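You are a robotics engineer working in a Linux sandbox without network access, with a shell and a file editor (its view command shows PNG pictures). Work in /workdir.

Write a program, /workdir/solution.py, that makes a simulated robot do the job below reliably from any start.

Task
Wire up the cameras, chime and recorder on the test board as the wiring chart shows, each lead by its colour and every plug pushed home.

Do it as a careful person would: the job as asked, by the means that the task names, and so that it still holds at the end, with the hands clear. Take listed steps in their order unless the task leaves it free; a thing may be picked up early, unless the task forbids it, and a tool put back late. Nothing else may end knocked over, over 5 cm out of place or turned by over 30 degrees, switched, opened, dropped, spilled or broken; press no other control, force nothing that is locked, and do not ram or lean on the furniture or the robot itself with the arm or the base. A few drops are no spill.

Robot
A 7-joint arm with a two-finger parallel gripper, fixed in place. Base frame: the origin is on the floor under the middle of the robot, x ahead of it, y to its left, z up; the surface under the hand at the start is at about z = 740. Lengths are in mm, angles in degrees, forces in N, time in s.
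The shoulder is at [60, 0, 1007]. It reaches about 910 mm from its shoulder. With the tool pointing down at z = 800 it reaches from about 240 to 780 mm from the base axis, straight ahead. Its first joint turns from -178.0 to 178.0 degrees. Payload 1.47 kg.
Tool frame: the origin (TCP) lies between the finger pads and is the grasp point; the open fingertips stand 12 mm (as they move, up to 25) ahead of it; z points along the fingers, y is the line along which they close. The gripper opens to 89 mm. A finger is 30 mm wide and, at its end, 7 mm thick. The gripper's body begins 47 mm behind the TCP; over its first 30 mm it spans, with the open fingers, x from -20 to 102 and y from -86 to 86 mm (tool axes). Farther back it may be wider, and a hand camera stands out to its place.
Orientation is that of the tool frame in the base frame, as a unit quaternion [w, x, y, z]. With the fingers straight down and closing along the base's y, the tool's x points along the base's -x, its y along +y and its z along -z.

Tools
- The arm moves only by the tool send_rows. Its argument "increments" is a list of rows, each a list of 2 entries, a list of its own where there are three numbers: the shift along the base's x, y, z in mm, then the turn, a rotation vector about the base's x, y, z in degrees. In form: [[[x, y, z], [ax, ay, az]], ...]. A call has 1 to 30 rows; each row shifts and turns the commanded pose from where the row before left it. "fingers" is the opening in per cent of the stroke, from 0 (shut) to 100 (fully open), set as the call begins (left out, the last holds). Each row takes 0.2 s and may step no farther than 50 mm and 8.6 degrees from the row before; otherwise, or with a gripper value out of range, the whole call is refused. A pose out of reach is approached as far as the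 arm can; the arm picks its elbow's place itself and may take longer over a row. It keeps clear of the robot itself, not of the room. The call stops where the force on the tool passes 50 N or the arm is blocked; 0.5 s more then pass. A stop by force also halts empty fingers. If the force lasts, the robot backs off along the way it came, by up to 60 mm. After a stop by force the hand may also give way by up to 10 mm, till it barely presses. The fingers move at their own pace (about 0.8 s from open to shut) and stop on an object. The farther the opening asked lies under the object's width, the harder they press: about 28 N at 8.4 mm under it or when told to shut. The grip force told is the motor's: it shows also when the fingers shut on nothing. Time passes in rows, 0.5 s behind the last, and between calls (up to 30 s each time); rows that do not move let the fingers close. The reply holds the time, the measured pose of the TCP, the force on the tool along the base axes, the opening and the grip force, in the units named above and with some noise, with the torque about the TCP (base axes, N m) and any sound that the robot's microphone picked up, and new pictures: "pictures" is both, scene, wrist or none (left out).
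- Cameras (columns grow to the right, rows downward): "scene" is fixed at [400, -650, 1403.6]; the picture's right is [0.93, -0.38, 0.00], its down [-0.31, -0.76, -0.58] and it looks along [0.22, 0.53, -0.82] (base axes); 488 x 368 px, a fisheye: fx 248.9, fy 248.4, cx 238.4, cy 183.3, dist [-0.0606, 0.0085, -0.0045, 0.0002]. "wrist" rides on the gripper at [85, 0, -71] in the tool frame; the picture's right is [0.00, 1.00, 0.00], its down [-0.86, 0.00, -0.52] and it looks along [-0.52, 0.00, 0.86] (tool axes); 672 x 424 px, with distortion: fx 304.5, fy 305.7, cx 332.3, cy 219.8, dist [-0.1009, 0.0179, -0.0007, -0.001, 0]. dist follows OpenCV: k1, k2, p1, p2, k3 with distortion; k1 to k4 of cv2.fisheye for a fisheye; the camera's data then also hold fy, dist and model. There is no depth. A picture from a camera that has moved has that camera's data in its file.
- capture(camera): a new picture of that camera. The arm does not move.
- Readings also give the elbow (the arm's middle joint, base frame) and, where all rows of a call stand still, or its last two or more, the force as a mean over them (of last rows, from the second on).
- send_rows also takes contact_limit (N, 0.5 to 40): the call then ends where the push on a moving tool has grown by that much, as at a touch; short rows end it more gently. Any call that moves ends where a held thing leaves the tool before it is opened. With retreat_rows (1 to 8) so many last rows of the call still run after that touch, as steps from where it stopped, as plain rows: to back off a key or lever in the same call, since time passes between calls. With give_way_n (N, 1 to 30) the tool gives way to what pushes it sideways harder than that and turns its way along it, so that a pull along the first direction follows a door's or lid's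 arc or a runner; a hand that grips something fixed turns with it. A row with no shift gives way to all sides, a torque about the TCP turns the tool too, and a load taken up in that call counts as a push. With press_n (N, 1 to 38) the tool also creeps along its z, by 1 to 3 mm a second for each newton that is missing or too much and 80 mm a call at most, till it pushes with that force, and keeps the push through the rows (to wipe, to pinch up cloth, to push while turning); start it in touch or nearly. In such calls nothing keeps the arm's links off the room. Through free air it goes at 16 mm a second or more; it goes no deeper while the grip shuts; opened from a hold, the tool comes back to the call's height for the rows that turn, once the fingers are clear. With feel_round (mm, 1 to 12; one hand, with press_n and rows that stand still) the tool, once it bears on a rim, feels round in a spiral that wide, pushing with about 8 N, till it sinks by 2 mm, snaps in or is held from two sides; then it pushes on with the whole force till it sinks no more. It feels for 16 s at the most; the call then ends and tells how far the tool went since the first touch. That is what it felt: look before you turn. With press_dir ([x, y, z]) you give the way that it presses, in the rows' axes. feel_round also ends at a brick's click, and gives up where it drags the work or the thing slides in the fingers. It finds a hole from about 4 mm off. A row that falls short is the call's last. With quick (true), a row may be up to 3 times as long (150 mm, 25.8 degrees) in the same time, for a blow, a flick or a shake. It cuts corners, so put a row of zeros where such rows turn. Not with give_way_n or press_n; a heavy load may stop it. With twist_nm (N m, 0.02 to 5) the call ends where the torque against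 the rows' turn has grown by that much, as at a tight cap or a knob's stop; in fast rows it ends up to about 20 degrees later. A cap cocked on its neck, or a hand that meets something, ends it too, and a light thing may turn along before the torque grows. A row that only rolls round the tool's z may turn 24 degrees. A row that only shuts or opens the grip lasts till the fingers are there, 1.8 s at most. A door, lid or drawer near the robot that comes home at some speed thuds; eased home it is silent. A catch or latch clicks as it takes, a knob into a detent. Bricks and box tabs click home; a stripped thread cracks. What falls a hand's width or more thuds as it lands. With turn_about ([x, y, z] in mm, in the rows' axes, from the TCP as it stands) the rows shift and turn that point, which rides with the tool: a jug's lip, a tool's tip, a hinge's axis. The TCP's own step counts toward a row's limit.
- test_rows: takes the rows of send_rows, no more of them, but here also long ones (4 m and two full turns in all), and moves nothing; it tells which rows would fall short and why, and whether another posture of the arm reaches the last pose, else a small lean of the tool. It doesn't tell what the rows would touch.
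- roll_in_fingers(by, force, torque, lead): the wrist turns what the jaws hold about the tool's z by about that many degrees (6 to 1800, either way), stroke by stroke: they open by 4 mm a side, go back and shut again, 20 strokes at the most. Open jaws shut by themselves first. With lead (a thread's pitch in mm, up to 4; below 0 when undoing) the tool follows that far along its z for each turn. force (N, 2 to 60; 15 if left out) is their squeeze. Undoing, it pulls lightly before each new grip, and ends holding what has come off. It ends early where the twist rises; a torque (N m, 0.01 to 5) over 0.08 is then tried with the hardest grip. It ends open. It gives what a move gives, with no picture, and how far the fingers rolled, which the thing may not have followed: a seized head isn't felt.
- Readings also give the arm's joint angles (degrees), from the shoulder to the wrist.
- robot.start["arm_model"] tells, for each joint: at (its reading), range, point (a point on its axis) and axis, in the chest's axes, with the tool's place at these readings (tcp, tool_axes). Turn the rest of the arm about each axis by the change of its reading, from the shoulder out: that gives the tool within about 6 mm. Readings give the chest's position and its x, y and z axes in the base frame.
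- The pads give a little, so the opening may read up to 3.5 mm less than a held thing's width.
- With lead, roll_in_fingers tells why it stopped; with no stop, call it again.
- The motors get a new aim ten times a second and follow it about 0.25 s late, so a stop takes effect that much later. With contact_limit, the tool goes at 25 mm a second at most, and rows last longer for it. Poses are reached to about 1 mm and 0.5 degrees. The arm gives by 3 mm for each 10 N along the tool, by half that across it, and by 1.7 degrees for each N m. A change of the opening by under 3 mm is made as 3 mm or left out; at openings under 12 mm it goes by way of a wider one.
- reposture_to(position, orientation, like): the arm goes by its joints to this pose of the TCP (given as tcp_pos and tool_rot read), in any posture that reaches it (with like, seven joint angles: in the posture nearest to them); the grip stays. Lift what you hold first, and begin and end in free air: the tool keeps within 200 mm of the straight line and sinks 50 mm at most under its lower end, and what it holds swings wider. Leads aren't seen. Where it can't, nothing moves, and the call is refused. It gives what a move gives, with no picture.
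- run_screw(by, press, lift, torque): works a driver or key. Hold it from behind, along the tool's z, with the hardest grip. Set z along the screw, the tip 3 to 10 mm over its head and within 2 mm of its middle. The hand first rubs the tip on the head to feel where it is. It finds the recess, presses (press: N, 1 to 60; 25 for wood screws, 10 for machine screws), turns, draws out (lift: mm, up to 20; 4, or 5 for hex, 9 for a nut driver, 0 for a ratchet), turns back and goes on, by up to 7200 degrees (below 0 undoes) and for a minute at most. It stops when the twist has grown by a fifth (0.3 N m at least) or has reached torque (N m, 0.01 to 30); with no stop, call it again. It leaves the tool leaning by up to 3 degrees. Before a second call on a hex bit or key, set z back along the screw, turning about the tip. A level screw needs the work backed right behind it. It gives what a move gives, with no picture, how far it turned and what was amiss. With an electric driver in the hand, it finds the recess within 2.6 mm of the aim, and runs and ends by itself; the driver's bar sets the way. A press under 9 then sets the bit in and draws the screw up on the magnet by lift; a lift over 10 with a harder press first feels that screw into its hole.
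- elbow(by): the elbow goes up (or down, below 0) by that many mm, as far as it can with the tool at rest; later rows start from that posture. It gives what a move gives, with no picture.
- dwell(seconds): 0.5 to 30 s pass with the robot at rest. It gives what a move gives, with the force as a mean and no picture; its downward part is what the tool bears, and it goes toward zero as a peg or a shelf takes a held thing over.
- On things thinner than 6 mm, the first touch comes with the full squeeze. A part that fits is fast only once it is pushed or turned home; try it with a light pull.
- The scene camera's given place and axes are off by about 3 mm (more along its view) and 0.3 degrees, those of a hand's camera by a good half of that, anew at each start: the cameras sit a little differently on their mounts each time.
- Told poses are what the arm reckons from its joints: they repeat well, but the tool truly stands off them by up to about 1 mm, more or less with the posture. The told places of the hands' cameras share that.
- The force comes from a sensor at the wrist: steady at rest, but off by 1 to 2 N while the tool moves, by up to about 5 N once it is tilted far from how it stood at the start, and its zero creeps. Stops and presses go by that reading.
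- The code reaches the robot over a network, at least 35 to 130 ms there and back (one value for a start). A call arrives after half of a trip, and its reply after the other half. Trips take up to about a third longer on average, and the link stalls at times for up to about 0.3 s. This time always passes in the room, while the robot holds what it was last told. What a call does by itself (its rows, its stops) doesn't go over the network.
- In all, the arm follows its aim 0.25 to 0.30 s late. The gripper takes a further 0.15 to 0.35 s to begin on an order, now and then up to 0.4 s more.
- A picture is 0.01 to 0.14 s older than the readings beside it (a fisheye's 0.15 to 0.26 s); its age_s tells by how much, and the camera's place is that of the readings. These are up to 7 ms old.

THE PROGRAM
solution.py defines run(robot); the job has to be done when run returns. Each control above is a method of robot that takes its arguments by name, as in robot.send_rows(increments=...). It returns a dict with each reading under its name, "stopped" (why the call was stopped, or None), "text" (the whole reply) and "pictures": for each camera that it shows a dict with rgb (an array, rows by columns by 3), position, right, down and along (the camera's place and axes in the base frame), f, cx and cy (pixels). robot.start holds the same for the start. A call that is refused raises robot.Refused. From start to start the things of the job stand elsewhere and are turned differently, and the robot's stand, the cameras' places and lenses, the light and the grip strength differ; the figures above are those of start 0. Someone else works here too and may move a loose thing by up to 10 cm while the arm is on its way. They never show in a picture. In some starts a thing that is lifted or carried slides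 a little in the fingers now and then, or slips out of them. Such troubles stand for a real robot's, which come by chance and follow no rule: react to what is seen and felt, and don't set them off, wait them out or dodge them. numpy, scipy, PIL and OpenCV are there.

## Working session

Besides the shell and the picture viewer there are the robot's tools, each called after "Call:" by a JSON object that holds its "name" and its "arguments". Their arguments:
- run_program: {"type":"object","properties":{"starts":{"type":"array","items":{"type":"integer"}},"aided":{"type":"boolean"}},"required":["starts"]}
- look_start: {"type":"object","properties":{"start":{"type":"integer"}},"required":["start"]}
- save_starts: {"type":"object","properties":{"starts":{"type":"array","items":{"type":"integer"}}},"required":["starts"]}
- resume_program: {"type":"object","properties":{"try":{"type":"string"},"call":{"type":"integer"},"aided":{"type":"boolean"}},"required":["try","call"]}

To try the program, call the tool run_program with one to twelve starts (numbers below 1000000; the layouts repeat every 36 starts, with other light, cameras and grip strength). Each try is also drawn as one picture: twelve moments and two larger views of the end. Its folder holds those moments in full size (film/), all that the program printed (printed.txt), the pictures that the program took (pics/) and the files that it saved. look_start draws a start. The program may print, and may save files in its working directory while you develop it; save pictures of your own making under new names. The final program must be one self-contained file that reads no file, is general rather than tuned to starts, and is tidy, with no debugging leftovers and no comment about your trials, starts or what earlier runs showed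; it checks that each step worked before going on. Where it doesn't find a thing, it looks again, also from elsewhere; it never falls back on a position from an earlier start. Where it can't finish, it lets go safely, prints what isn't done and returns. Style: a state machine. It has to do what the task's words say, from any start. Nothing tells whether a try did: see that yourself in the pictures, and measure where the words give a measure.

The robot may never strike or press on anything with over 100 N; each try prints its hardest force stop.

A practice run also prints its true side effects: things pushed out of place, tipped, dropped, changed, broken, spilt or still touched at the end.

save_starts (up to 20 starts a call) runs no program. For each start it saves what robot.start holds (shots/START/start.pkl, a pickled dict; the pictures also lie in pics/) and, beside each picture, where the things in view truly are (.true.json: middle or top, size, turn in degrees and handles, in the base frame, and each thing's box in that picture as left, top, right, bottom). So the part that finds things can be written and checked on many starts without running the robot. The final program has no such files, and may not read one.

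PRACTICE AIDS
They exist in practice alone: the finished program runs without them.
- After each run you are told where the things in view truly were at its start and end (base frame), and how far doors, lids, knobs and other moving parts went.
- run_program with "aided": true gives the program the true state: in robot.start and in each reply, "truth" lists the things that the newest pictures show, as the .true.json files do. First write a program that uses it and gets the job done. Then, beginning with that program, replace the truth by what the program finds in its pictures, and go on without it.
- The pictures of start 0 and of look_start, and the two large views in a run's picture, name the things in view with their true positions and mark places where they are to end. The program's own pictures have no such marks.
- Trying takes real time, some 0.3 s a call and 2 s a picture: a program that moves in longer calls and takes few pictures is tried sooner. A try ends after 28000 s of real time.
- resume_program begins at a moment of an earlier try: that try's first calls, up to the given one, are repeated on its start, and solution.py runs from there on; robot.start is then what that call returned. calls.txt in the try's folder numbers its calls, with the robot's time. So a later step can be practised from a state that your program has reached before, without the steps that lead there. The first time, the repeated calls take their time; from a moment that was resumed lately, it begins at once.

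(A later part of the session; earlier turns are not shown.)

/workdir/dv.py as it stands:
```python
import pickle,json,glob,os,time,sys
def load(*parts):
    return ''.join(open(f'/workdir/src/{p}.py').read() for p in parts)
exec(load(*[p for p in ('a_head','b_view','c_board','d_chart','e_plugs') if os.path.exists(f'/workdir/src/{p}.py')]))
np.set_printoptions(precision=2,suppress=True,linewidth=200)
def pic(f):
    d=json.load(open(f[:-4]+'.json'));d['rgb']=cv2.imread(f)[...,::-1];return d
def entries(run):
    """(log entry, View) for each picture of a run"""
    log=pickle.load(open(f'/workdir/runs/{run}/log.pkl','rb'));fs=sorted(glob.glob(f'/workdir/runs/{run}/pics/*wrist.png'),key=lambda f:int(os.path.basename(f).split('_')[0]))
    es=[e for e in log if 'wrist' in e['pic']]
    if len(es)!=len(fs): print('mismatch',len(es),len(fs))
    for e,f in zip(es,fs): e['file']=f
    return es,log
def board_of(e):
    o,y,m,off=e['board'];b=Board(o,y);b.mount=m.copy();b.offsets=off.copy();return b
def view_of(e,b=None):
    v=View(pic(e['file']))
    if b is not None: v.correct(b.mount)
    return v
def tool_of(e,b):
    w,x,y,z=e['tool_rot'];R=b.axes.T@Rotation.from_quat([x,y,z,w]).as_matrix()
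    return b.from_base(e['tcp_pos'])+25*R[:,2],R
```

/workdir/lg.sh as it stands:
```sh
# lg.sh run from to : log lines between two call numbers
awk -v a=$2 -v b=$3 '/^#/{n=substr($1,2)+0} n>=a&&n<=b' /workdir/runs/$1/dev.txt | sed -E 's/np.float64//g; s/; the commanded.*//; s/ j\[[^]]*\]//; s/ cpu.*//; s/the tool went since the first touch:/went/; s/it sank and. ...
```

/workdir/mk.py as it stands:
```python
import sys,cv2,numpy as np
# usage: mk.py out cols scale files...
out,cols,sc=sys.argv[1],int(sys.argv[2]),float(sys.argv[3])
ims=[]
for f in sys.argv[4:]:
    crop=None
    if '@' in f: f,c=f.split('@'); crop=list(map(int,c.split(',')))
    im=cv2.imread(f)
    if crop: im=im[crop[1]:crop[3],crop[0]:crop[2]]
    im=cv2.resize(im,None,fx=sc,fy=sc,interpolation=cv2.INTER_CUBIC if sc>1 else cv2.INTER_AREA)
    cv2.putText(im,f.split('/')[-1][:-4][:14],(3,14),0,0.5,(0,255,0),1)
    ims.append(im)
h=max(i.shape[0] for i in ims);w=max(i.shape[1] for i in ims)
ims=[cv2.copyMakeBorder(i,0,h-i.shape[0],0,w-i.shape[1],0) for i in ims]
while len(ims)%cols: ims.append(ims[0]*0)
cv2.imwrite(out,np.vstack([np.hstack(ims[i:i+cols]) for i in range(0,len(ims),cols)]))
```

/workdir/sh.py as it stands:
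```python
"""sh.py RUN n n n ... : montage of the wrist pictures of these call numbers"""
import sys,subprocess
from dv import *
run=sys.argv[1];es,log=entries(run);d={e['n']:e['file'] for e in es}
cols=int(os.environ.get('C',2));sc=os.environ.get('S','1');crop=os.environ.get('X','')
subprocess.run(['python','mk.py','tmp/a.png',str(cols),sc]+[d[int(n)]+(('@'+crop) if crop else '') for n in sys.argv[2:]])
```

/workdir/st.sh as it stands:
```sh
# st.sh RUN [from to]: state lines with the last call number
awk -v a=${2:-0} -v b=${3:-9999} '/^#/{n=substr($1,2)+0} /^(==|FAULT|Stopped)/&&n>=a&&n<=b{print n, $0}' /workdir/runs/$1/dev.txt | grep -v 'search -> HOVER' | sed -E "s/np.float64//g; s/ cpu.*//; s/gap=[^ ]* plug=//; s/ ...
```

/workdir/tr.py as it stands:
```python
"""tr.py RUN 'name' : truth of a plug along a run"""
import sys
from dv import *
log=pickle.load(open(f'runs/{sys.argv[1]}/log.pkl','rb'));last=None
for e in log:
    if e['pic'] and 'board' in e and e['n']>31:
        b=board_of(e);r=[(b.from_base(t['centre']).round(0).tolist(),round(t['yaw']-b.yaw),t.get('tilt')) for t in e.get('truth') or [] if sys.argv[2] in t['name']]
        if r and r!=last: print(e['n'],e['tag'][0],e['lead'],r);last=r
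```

```bash
cd /workdir && sh lg.sh 031_start432 100 125 | cut -c1-170;  sh lg.sh 031_start432 312 326 | cut -c1-150; C=3 S=0.66 python sh.py 031_start432 101 121 124 317 318 321
```

```text
#100 t282 sweep:841 F[282.4, -124.9, 171.3] A[360.0, 11.9, 0.1] w28.1 f[0, 1, 0] PIC
== search -> SEARCH black s0 gap=-0.7 plug=('small USB', [-318.8, -91.0], (155.7), (0.96)) tilt=5
== search -> HOVER black s0 gap=-0.7 plug=('USB', [-266.5, -78.7], (137.6), (0.84)) tilt=5
#101 t290 hover:873 F[-220.8, -121.1, 60.3] A[137.9, 11.9, -0.2] w28.1 f[0, 1, 0] PIC
== hover -> GRASP black s3 gap=-0.7 plug=('USB', [-266.1, -78.2], (137.3), (0.81)) tilt=5
#103 t292 grasp:929 F[-263.2, -79.9, 55.2] A[137.3, 18.9, -0.1] w28.1 f[0, 0, 0]
#104 t294 grasp:930 F[-263.6, -80.3, 20.6] A[137.3, 19.0, 0.0] w28.1 f[0, 1, 0]
#105 t297 grasp:931 F[-262.8, -80.0, 4.7] A[137.3, 19.0, 0.0] w28.1 f[0, 1, 1] row 10: LIM
#106 t299 grasp:942 F[-263.9, -80.7, 5.0] A[137.3, 19.0, 0.0] w16.8 f[0, 1, 1]
#107 t300 grasp:946 F[-263.2, -80.5, 49.7] A[137.3, 19.0, 0.0] w16.8 f[0, 1, 0]
== grasp -> INSERT black s3 gap=-0.7 plug=('USB', [-266.1, -78.2], (137.3), (0.81)) tilt=19
#108 t302 insert:1014 F[-67.2, -100.2, 48.3] A[89.9, 19.1, 0.2] w16.8 f[0, 1, 0] heard: pop
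#109 t306 insert:1018 F[-66.5, -28.3, 37.7] A[89.8, 19.0, 0.1] w16.8 f[0, 0, 0]
#110 t307 press:578 F[-67.0, -22.3, 37.7] A[90.0, 18.4, -0.0] w16.3 f[1, -10, 4]
#111 t309 press:578 F[-66.7, -21.9, 37.3] A[90.2, 18.6, -0.1] w16.3 f[1, -16, 5]
#112 t310 press:578 F[-66.8, -21.7, 37.1] A[90.4, 18.6, -0.2] w16.3 f[2, -19, 5]
#113 t312 press:578 F[-66.7, -21.4, 37.1] A[90.3, 18.8, -0.1] w16.3 f[2, -23, 5]
#114 t314 press:578 F[-66.3, -21.0, 35.1] A[90.2, 22.7, -0.2] w16.1 f[2, -22, 2]
#115 t315 press:578 F[-66.4, -17.1, 38.0] A[90.3, 14.9, -0.1] w16.1 f[1, -24, 2]
#116 t317 press:578 F[-66.3, -16.2, 36.6] A[90.7, 18.8, -0.2] w16.1 f[1, -27, 3] heard: snap
#117 t318 press:578 F[-66.1, -16.5, 36.6] A[90.5, 20.0, -0.0] w16.1 f[-3, 0, -9]
#118 t320 press:578 F[-66.0, -16.5, 36.9] A[90.5, 19.5, 0.1] w16.1 f[-3, 0, -7]
#119 t322 let_go:726 F[-65.9, -16.8, 36.8] A[90.6, 19.4, 0.1] w28.1 f[1, -1, 0]
== insert -> CHECK black s3 gap=-0.7 plug=('USB', [-266.1, -78.2], (137.3), (0.81)) tilt=19
#120 t323 check:1049 F[-64.9, -18.8, 83.0] A[90.1, 20.1, -0.2] w28.1 f[0, 0, 0]
#121 t324 check:1051 F[-67.0, -85.5, 75.1] A[90.2, 12.0, 0.4] w28.1 f[0, 1, 0] PIC
#122 t325 check:1051 F[-82.4, -84.6, 75.2] A[89.9, 12.1, 0.2] w28.1 f[0, 1, 0] PIC
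#123 t327 check:1051 F[-51.8, -85.0, 74.9] A[89.9, 12.1, 0.2] w28.1 f[0, 1, 0] PIC
#124 t330 hole_open:1041 F[-6.0, -119.4, 69.7] A[179.8, 12.2, -0.1] w28.1 f[0, 1, 0] PIC
== check -> SEARCH black s3 gap=None plug=('USB', [-266.1, -78.2], (137.3), (0.81)) tilt=19
== search -> HOVER red s3 gap=None plug=('USB', [-80.7, -117.6], (180.7), (0.95)) tilt=19
#125 t332 hover:873 F[-17.6, -117.5, 59.0] A[179.9, 12.2, -0.0] w28.1 f[0, 1, 0] PIC
== hover -> SEARCH red s3 gap=None plug=('USB', [-80.7, -117.6], (180.7), (0.95)) tilt=19
== search -> HOVER red s3 gap=None plug=('USB', [-58.5, -118.7], (190.9), (0.95)) tilt=19
#312 t726 let_go:726 F[233.5, -16.0, 34.8] A[89.8, 12.3, -0.1] w28.1 f[0, 1, 1]
== insert -> CHECK yellow s8 gap=-0.7 plug=('network', [128.3, -211.7], (187.9), (0.92)) tilt=12
#313 t726 check:1049 F[232.6, -20.1, 75.9] A[89.8, 12.3, -0.1] w28.1 f[0, 1, 0]
#314 t728 check:1051 F[232.7, -84.8, 76.5] A[90.3, 12.4, -0.1] w28.1 f[1, 1, 1] PIC
== check -> SEARCH yellow s8 gap=-0.7 plug=('network', [128.3, -211.7], (187.9), (0.92)) tilt=12
== search -> INSPECT yellow s8 gap=-0.7 plug=('network', [128.3, -211.7], (187.9), (0.92)) tilt=12
#315 t729 inspect:1108 F[278.3, -84.3, 76.0] A[90.3, 12.3, -0.0] w28.1 f[1, 1, 0] PIC
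#316 t732 inspect:1108 F[119.3, -85.1, 75.7] A[90.0, 11.8, -0.2] w28.1 f[0, 0, 0] PIC
#317 t734 inspect:1108 F[-49.8, -84.8, 76.0] A[90.0, 11.9, 0.2] w28.1 f[1, 1, 1] PIC
== inspect -> CHECK yellow s3 gap=-0.7 plug=('network', [128.3, -211.7], (187.9), (0.92)) tilt=12
#318 t736 check:1051 F[-67.0, -85.4, 76.1] A[90.0, 11.8, 0.2] w28.1 f[1, 1, 0] PIC
#319 t737 check:1051 F[-82.0, -84.8, 76.0] A[90.0, 11.9, 0.2] w28.1 f[0, 1, 1] PIC
#320 t739 check:1051 F[-50.8, -85.5, 75.6] A[90.0, 11.9, 0.2] w28.1 f[0, 0, 0] PIC
#321 t742 hole_open:1041 F[-6.6, -120.0, 70.8] A[180.2, 12.1, -0.2] w28.1 f[1, 1, 0] PIC
== check -> SEARCH yellow s3 gap=None plug=('network', [128.3, -211.7], (187.9), (0.92)) tilt=12
== search -> INSPECT yellow s3 gap=None plug=('network', [128.3, -211.7], (187.9), (0.92)) tilt=12
#322 t746 inspect:1108 F[278.6, -84.9, 76.2] A[90.3, 12.0, -0.0] w28.1 f[0, 0, 1] PIC
#323 t748 inspect:1108 F[120.2, -85.2, 75.3] A[90.2, 12.0, -0.1] w28.1 f[0, 0, 0] PIC
#324 t752 inspect:1108 F[-49.6, -85.4, 75.8] A[90.2, 12.0, -0.1] w28.1 f[1, 0, 1] PIC
== inspect -> CHECK yellow s3 gap=None plug=('network', [128.3, -211.7], (187.9), (0.92)) tilt=12
#325 t754 check:1051 F[-66.1, -84.6, 75.2] A[90.2, 12.0, -0.1] w28.1 f[0, 0, 0] PIC
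#326 t755 check:1051 F[-81.4, -84.6, 75.9] A[90.2, 12.0, -0.1] w28.1 f[0, 1, 0] PIC
```

View /workdir/tmp/a.png

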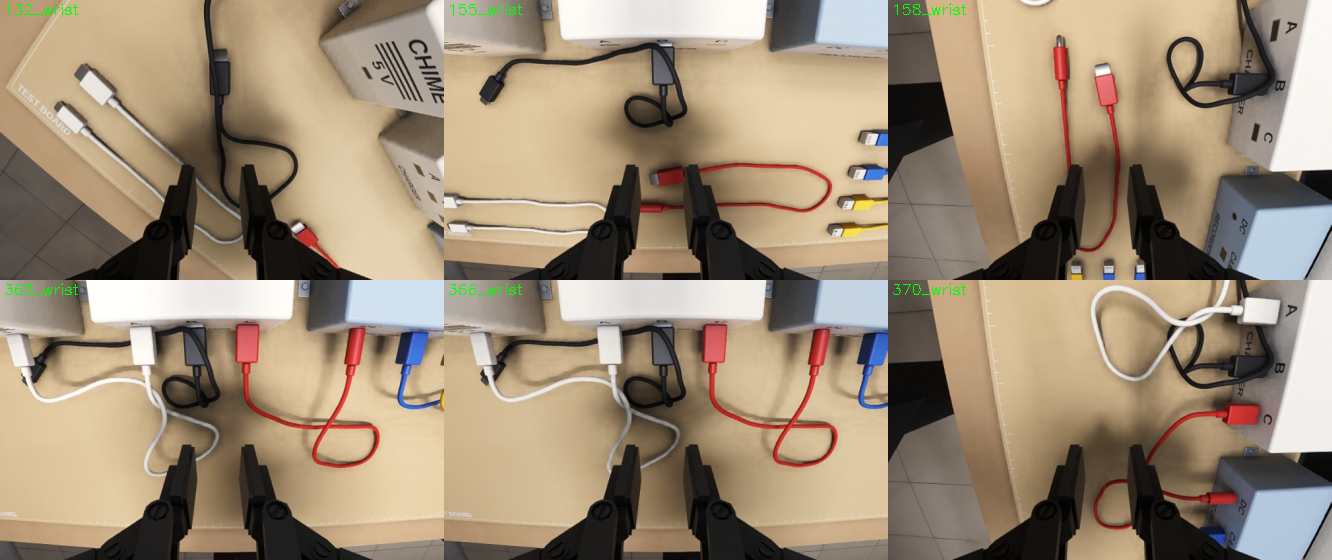

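```bash
cd /workdir && for r in 435 464 440; do echo "--- $r"; grep -E "grasp:94[26]|^== (grasp|insert|nudge)|Stopped" runs/031_start$r/dev.txt | awk '/grasp:942/{w=$0; sub(/.* w/,"w",w); sub(/ .*/,"",w); f=$0; sub(/.*F\[/,"",f); sub(/\] w.*/,"",f); n=$1} /^== grasp/{print n,$4,$5,$6,w,f} /^== insert/{print "    insert",$4} /^== nudge/{print "   nudge"} /Stopped/{print "   ",substr($0,1,70)}' | grep -A1 -E "black s3|blue" | grep -v "^--" | cut -c1-110; done
```

```text
--- 435
#47 INSERT black s3 w16.0 -326.0, -77.6, 0.9] A[180.3, 2.9, -0.1
    Stopped in INSERT: injected drop
#94 LAY_DOWN black s3 w18.0 -126.8, -104.3, 5.8] A[77.1, 3.1, 0.2
#126 INSERT red s4 w16.0 -71.6, -121.7, 1.1] A[185.0, 3.0, -0.1
#230 INSERT blue s6 w14.0 173.6, -76.4, 0.8] A[179.7, 3.1, 0.0
    Stopped in INSERT: injected drop
#253 INSERT blue s6 w14.0 103.2, -97.5, 4.8] A[136.7, 2.9, -0.0
    insert CHECK
#275 INSERT blue s9 w14.0 151.9, -123.5, 3.4] A[152.8, 12.0, -0.1
    Stopped in INSERT: injected drop
#299 LAY_DOWN blue s9 w18.4 305.4, -102.0, 11.0] A[74.6, 18.7, 0.2
#314 LAY_DOWN blue s9 w18.4 203.6, -99.2, 3.4] A[167.6, 12.0, 0.0
#327 LAY_DOWN blue s9 w18.4 206.3, -99.6, 3.4] A[169.5, 12.1, -0.1
#340 LAY_DOWN blue s9 w18.4 205.4, -98.9, 3.2] A[170.0, 11.9, 0.1
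#353 LAY_DOWN blue s9 w18.4 204.8, -98.2, 3.2] A[168.7, 12.0, -0.1
#366 INSERT yellow s7 w14.0 173.3, -157.0, 1.0] A[180.5, 2.8, 0.2
#460 RECOVER blue s9 w1.2 207.2, -95.4, 15.6] A[167.4, 11.7, -0.6
#476 INSERT blue s9 w12.8 202.9, -97.8, 8.7] A[168.8, 12.0, -0.4
    insert RECOVER
#516 LAY_DOWN blue s9 w12.0 195.5, -103.1, 8.5] A[172.1, 12.1, -0.1
#529 LAY_DOWN blue s9 w12.0 190.0, -106.6, 3.7] A[172.0, 12.0, 0.3
#542 LAY_DOWN blue s9 w12.0 190.2, -107.6, 3.3] A[171.5, 12.1, 0.2
#555 LAY_DOWN blue s9 w12.0 191.6, -109.4, 3.6] A[171.0, 12.0, 0.2
--- 464
#48 INSERT black s3 w15.9 -329.6, -79.4, 1.4] A[180.4, 2.9, 0.5
    Stopped in INSERT: injected drop
#98 LAY_DOWN black s3 w18.0 -80.6, -77.2, 4.3] A[93.2, 3.0, 0.0
#127 LAY_DOWN black s3 w18.3 -77.3, -79.6, 6.0] A[173.4, 3.1, 0.1
#159 LAY_DOWN black s3 w18.0 -98.4, -181.3, 5.5] A[155.8, 3.0, -0.1
#193 INSERT red s4 w15.9 -74.1, -120.6, 1.4] A[181.8, 2.9, 0.1
#297 INSERT blue s6 w14.1 173.0, -77.2, 1.0] A[181.1, 3.1, -0.2
    insert CHECK
#314 INSERT blue s9 w14.1 147.9, -123.1, 3.4] A[150.8, 12.3, -0.0
    Stopped in INSERT: injected drop
#340 LAY_DOWN blue s9 w14.4 316.8, -46.4, 11.1] A[78.4, 19.2, 0.0
#353 LAY_DOWN blue s9 w18.3 208.3, -88.6, 3.3] A[164.6, 11.9, -0.1
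#366 LAY_DOWN blue s9 w18.3 206.2, -88.9, 3.3] A[170.8, 11.9, -0.1
#379 LAY_DOWN blue s9 w18.0 206.9, -89.7, 3.3] A[171.5, 11.8, 0.1
#392 LAY_DOWN blue s9 w18.0 205.0, -90.3, 3.4] A[170.3, 11.9, -0.2
#407 INSERT yellow s7 w14.1 173.4, -157.7, 0.8] A[178.2, 3.1, -0.2
#430 NUDGE blue s9 w14.1 132.7, -211.0, 3.3] A[185.0, 12.3, -0.0
   nudge
#502 RECOVER blue s9 w3.3 244.8, -93.9, 15.7] A[169.3, 11.9, -0.9
#533 INSERT blue s9 w13.2 243.5, -96.3, 11.6] A[175.9, 12.0, -0.5
    Stopped in INSERT: stopped in row 4: the force on the tool changed by 
#549 LAY_DOWN blue s9 w12.0 205.2, -104.3, 8.3] A[174.6, 12.1, 0.1
#562 LAY_DOWN blue s9 w12.0 195.1, -108.6, 3.3] A[174.7, 11.9, 0.0
#575 LAY_DOWN blue s9 w12.0 195.1, -108.1, 3.1] A[173.1, 11.9, 0.0
--- 440
#49 INSERT black s3 w15.9 -327.1, -76.3, 1.0] A[179.7, 3.2, -0.0
    insert CHECK
#74 LAY_DOWN black s3 w18.1 -68.0, -60.8, 6.3] A[98.4, 3.3, 0.1
#88 INSERT black s0 w13.3 -311.4, -114.1, 1.4] A[183.3, 4.7, 0.1
#136 INSERT black s3 w16.3 -70.1, -87.7, 4.6] A[192.8, 2.8, -0.0
    insert RECOVER
#136 NUDGE black s3 w16.3 -70.1, -87.7, 4.6] A[192.8, 2.8, -0.0
   nudge
#378 INSERT blue s6 w14.1 173.0, -77.5, 1.3] A[180.0, 3.0, 0.1
    insert CHECK
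#401 INSERT blue s6 w14.1 97.9, -30.2, 1.2] A[102.3, 3.1, -0.1
    insert CHECK
#417 INSERT blue s9 w14.1 144.1, -123.8, 3.7] A[148.7, 12.4, 0.1
    insert CHECK
#441 LAY_DOWN blue s9 w14.1 318.4, -36.0, 11.0] A[81.1, 18.9, 0.0
#456 LAY_DOWN blue s9 w18.1 208.1, -84.8, 3.6] A[165.4, 12.2, 0.2
#469 LAY_DOWN blue s9 w18.1 205.5, -85.2, 3.6] A[171.2, 12.0, 0.2
#482 INSERT blue s9 w14.1 205.9, -86.5, 3.4] A[171.2, 11.8, 0.2
    insert CHECK
#616 LAY_DOWN black s3 w9.2 -71.8, -131.6, 5.1] A[201.5, 2.9, -0.2
#629 LAY_DOWN black s3 w9.2 -67.8, -145.3, 5.7] A[183.7, 2.9, 0.1
#642 LAY_DOWN black s3 w9.2 -76.4, -161.6, 6.2] A[181.7, 2.9, -0.2
#655 LAY_DOWN black s3 w9.2 -86.1, -175.2, 5.1] A[182.2, 3.0, -0.3
#668 LAY_DOWN black s3 w9.2 -90.2, -187.0, 5.9] A[184.1, 2.7, 0.2
#681 LAY_DOWN black s3 w9.2 -65.3, -157.7, 5.2] A[186.4, 2.8, 0.1
```

```bash
cd /workdir && for r in 435 464; do python tr.py 031_start$r 'black usb' | cut -c1-100 | head -12; python tr.py 031_start$r 'blue net' | cut -c1-140 | head -16; done
```

```text
33 survey:802 (None, None) [([-329.0, -78.0, 4.0], 91, 90)]
36 sweep:841 (None, None) [([-331.0, -78.0, 4.0], 91, 90)]
50 insert:19 ('black', 3) [([-76.0, -88.0, 13.0], -43, 69)]
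56 resight:812 ('black', 3) [([-90.0, -90.0, 10.0], -10, 66)]
76 check:1051 ('black', 0) [([-125.0, -100.0, 7.0], -13, 77)]
100 resight:812 ('black', 3) [([-111.0, -89.0, 7.0], 73, 76)]
136 check:1051 ('red', 4) [([-115.0, -88.0, 8.0], 78, 78)]
406 look_over:743 ('yellow', 8) [([-114.0, -86.0, 8.0], 78, 78)]
427 look_over:743 ('yellow', 8) [([-112.0, -90.0, 8.0], 78, 78)]
429 survey:802 ('yellow', 8) [([-112.0, -88.0, 8.0], 78, 78)]
435 sweep:841 ('yellow', 8) [([-115.0, -88.0, 8.0], 78, 78)]
33 survey:802 (None, None) [([167.0, -75.0, 6.0], 90, 90), ([168.0, -116.0, 6.0], 90, 90)]
36 sweep:841 (None, None) [([165.0, -76.0, 6.0], 90, 90), ([166.0, -117.0, 6.0], 90, 90)]
233 insert:19 ('blue', 6) [([97.0, -92.0, 8.0], 46, 79), ([146.0, -119.0, 6.0], 63, 90)]
239 resight:812 ('blue', 6) [([97.0, -90.0, 8.0], 46, 79), ([146.0, -119.0, 6.0], 63, 90)]
269 check:1051 ('blue', 6) [([99.0, -8.0, 38.0], 0, 91), ([145.0, -120.0, 6.0], 63, 90)]
278 insert:19 ('blue', 9) [([99.0, -8.0, 38.0], 0, 91), ([307.0, -95.0, 12.0], -18, 95)]
305 resight:812 ('blue', 9) [([99.0, -8.0, 38.0], 0, 91), ([197.0, -98.0, 9.0], 78, 90)]
320 resight:812 ('blue', 9) [([99.0, -8.0, 38.0], 0, 91), ([198.0, -98.0, 9.0], 80, 90)]
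346 resight:812 ('blue', 9) [([99.0, -8.0, 38.0], 0, 91), ([197.0, -97.0, 9.0], 80, 90)]
359 resight:812 ('blue', 9) [([99.0, -8.0, 38.0], 0, 91), ([198.0, -97.0, 9.0], 80, 90)]
376 check:1051 ('yellow', 7) [([99.0, -8.0, 38.0], 0, 91), ([199.0, -93.0, 8.0], 78, 90)]
400 check:1051 ('yellow', 8) [([99.0, -8.0, 38.0], 0, 91), ([198.0, -95.0, 9.0], 77, 90)]
406 look_over:743 ('yellow', 8) [([100.0, -9.0, 38.0], 0, 91), ([199.0, -96.0, 9.0], 77, 90)]
427 look_over:743 ('yellow', 8) [([101.0, -9.0, 38.0], 0, 90), ([201.0, -95.0, 9.0], 77, 90)]
429 survey:802 ('yellow', 8) [([100.0, -7.0, 38.0], 0, 90), ([201.0, -94.0, 9.0], 77, 90)]
435 sweep:841 ('yellow', 8) [([99.0, -9.0, 38.0], 0, 90), ([198.0, -96.0, 9.0], 77, 90)]
34 survey:802 (None, None) [([-331.0, -79.0, 4.0], 90, 90)]
37 sweep:841 (None, None) [([-333.0, -78.0, 4.0], 90, 90)]
52 insert:19 ('black', 3) [([-78.0, -71.0, 13.0], -10, 67)]
59 resight:812 ('black', 3) [([-80.0, -71.0, 13.0], -9, 67)]
85 check:1051 ('black', 0) [([-81.0, -71.0, 13.0], -15, 67)]
106 resight:812 ('black', 3) [([-83.0, -79.0, 11.0], 76, 75)]
133 resight:812 ('black', 3) [([-104.0, -180.0, 9.0], 63, 71)]
165 resight:812 ('black', 3) [([-109.0, -193.0, 9.0], 73, 71)]
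256 check:1051 ('white', 2) [([-93.0, -184.0, 11.0], 54, 81)]
266 insert:19 ('white', 1) [([-92.0, -182.0, 11.0], 51, 80)]
291 check:1051 ('white', 1) [([-91.0, -180.0, 11.0], 48, 79)]
307 check:1051 ('blue', 6) [([-91.0, -180.0, 11.0], 47, 78)]
34 survey:802 (None, None) [([166.0, -79.0, 6.0], 91, 90), ([166.0, -118.0, 6.0], 90, 90)]
37 sweep:841 (None, None) [([164.0, -78.0, 6.0], 91, 90), ([165.0, -117.0, 6.0], 90, 90)]
307 check:1051 ('blue', 6) [([98.0, -9.0, 38.0], 0, 90), ([140.0, -119.0, 6.0], 61, 90)]
318 insert:19 ('blue', 9) [([98.0, -9.0, 38.0], 0, 90), ([318.0, -39.0, 10.0], -9, 79)]
325 resight:812 ('blue', 9) [([98.0, -9.0, 38.0], 0, 90), ([318.0, -39.0, 9.0], -9, 79)]
346 resight:812 ('blue', 9) [([98.0, -9.0, 38.0], 0, 90), ([200.0, -87.0, 9.0], 75, 90)]
359 resight:812 ('blue', 9) [([98.0, -9.0, 38.0], 0, 90), ([198.0, -87.0, 9.0], 81, 90)]
372 resight:812 ('blue', 9) [([98.0, -9.0, 38.0], 0, 90), ([198.0, -89.0, 9.0], 81, 90)]
385 resight:812 ('blue', 9) [([98.0, -9.0, 38.0], 0, 90), ([197.0, -90.0, 9.0], 80, 90)]
400 resight:812 ('blue', 9) [([98.0, -9.0, 38.0], 0, 90), ([198.0, -90.0, 9.0], 80, 90)]
417 check:1051 ('yellow', 7) [([98.0, -9.0, 38.0], 0, 90), ([198.0, -90.0, 8.0], 79, 90)]
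440 check:1051 ('yellow', 8) [([98.0, -9.0, 38.0], 0, 90), ([198.0, -90.0, 9.0], 79, 90)]
446 look_over:743 ('yellow', 8) [([98.0, -9.0, 38.0], 0, 90), ([198.0, -89.0, 9.0], 79, 90)]
465 look_over:743 ('yellow', 8) [([99.0, -8.0, 38.0], 1, 90), ([200.0, -89.0, 9.0], 80, 90)]
473 sweep:841 ('yellow', 8) [([98.0, -9.0, 38.0], 0, 90), ([198.0, -90.0, 9.0], 79, 90)]
496 hover:873 ('blue', 9) [([98.0, -9.0, 38.0], 0, 90), ([236.0, -97.0, 9.0], 81, 90)]
```

```bash
cd /workdir && cat > t41.py <<'E'
"""zoomed crops of the plug in the hover picture before given grasp calls"""
import sys
from dv import *
from PIL import Image, ImageDraw
tiles=[]
for a in sys.argv[1:]:
    run,n=a.split(':');n=int(n);es,log=entries(run)
    e=[x for x in es if x['n']<n and 'hover' in x['tag'][0]][-1]
    im=Image.open(e['file']).convert('RGB').crop((282,40,382,180)).resize((300,420),Image.BICUBIC)
    ImageDraw.Draw(im).text((2,2),a,fill=(0,255,0));tiles.append(im)
W=5;out=Image.new('RGB',(300*W,420*((len(tiles)+W-1)//W)))
for i,t in enumerate(tiles): out.paste(t,(300*(i%W),420*(i//W)))
out.save('tmp/a.png')
E
python t41.py 031_start435:275 031_start435:314 031_start464:366 031_start440:469 031_start435:542 031_start435:47 031_start435:94 031_start464:127 031_start440:74 031_start440:642
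```

```text
Traceback (most recent call last):
  File "/workdir/t41.py", line 8, in <module>
    e=[x for x in es if x['n']<n and 'hover' in x['tag'][0]][-1]
                                                ~~~~~~~~^^^
IndexError: list index out of range
```

View /workdir/tmp/a.png

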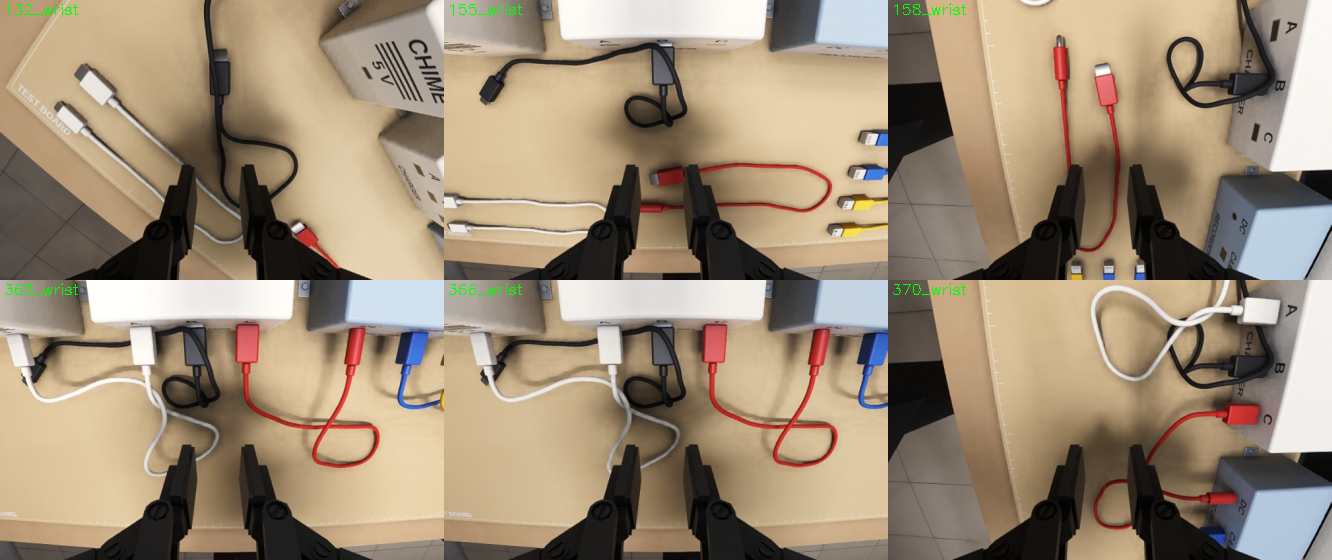

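```bash
cd /workdir && sed -i "s/'hover' in x\['tag'\]\[0\]/'hover' in str(x['tag'])/" t41.py && python t41.py 031_start435:275 031_start435:314 031_start464:366 031_start440:469 031_start435:542 031_start435:47 031_start435:94 031_start464:127 031_start440:74 031_start440:642
```

```text
(no output)
```

View /workdir/tmp/a.png

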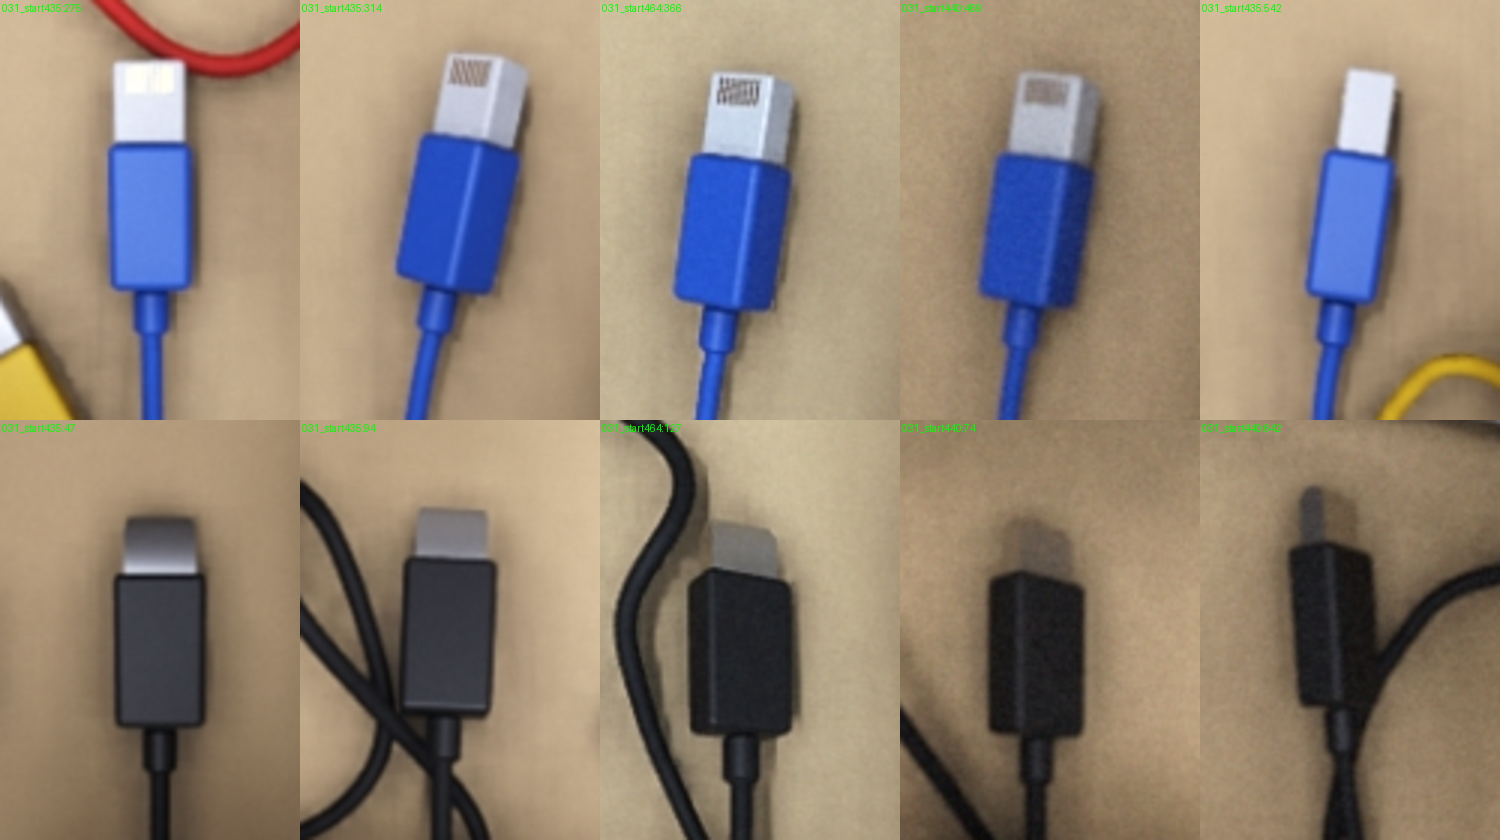

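```bash
cd /workdir && sh st.sh 031_start435 98 125 | cut -c1-100; sh st.sh 031_start464 160 192 | cut -c1-100; cat t31.py | head -20; C=2 S=1 python sh.py 031_start435 102 105 >/dev/null; cp tmp/a.png tmp/b.png; C=2 S=1 python sh.py 031_start464 167 170; python mk.py tmp/a.png 1 1 tmp/b.png tmp/a.png
```

```text
99 lay_down -> RESIGHT black s3 USB, [-108.5, -93.0], 180.0, 0.72 t3
101 resight -> SEARCH black s3 USB, [-108.5, -93.0], 180.0, 0.72 t3
102 hover -> SEARCH black s3 USB, [-108.5, -93.0], 180.0, 0.72 t3
108 search -> SEARCH black s3 USB, [-108.5, -93.0], 180.0, 0.72 t3
114 search -> SEARCH black s3 USB, [-108.5, -93.0], 180.0, 0.72 t3
120 search -> SEARCH black s3 USB, [-108.5, -93.0], 180.0, 0.72 t3
121 hover -> GRASP red s4 USB, [-76.4, -122.1], 185.2, 0.95 t3
160 grasp -> LAY_DOWN black s3 USB, [-102.3, -179.5], 155.7, 0.71 t3
164 lay_down -> RESIGHT black s3 USB, [-105.5, -195.0], 180.0, 0.71 t3
166 resight -> SEARCH black s3 USB, [-105.5, -195.0], 180.0, 0.71 t3
167 hover -> SEARCH black s3 USB, [-105.5, -195.0], 180.0, 0.71 t3
173 search -> SEARCH black s3 USB, [-105.5, -195.0], 180.0, 0.71 t3
179 search -> SEARCH black s3 USB, [-105.5, -195.0], 180.0, 0.71 t3
187 search -> SEARCH black s3 USB, [-105.5, -195.0], 180.0, 0.71 t3
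188 hover -> GRASP red s4 USB, [-79.8, -120.4], 181.9, 0.96 t3
from dv import *
# likeness maps: t31.py run n colour ...
rows=[]
args=sys.argv[1:]
for run,n,col in zip(args[::3],args[1::3],args[2::3]):
    es,log=entries(run);e={x['n']:x for x in es}[int(n)];b=board_of(e);v=view_of(e,b);S=Scan(v,b,5.)
    cam=b.from_base(v.place);c=((cam[:2]-S.points[0,0,:2])/.5).astype(int)
    sl=np.s_[max(0,c[1]-130):max(0,c[1]-130)+260,max(0,c[0]-130):max(0,c[0]-130)+260]
    rgb=v.sample(b.to_base(S.points))[0][sl]
    pad=lambda a:np.pad(a,((0,260-a.shape[0]),(0,260-a.shape[1]),(0,0)))
    rows.append(np.vstack([pad(rgb[::-1]),pad(np.dstack([S.likeness[col][sl][::-1]*255]*3))]))
    kinds={'red':(USB,ROUND),'black':(USB,SMALL),'white':(USB,SMALL)}.get(col,(NETWORK,))
    print(run,n,[(p.kind.name,p.middle.round(1).tolist(),round(float(p.heading),1),round(float(p.score),2)) for p in S.plugs(col,kinds)])
cv2.imwrite('tmp/a.png',np.hstack(rows)[...,::-1].astype(np.uint8))
```

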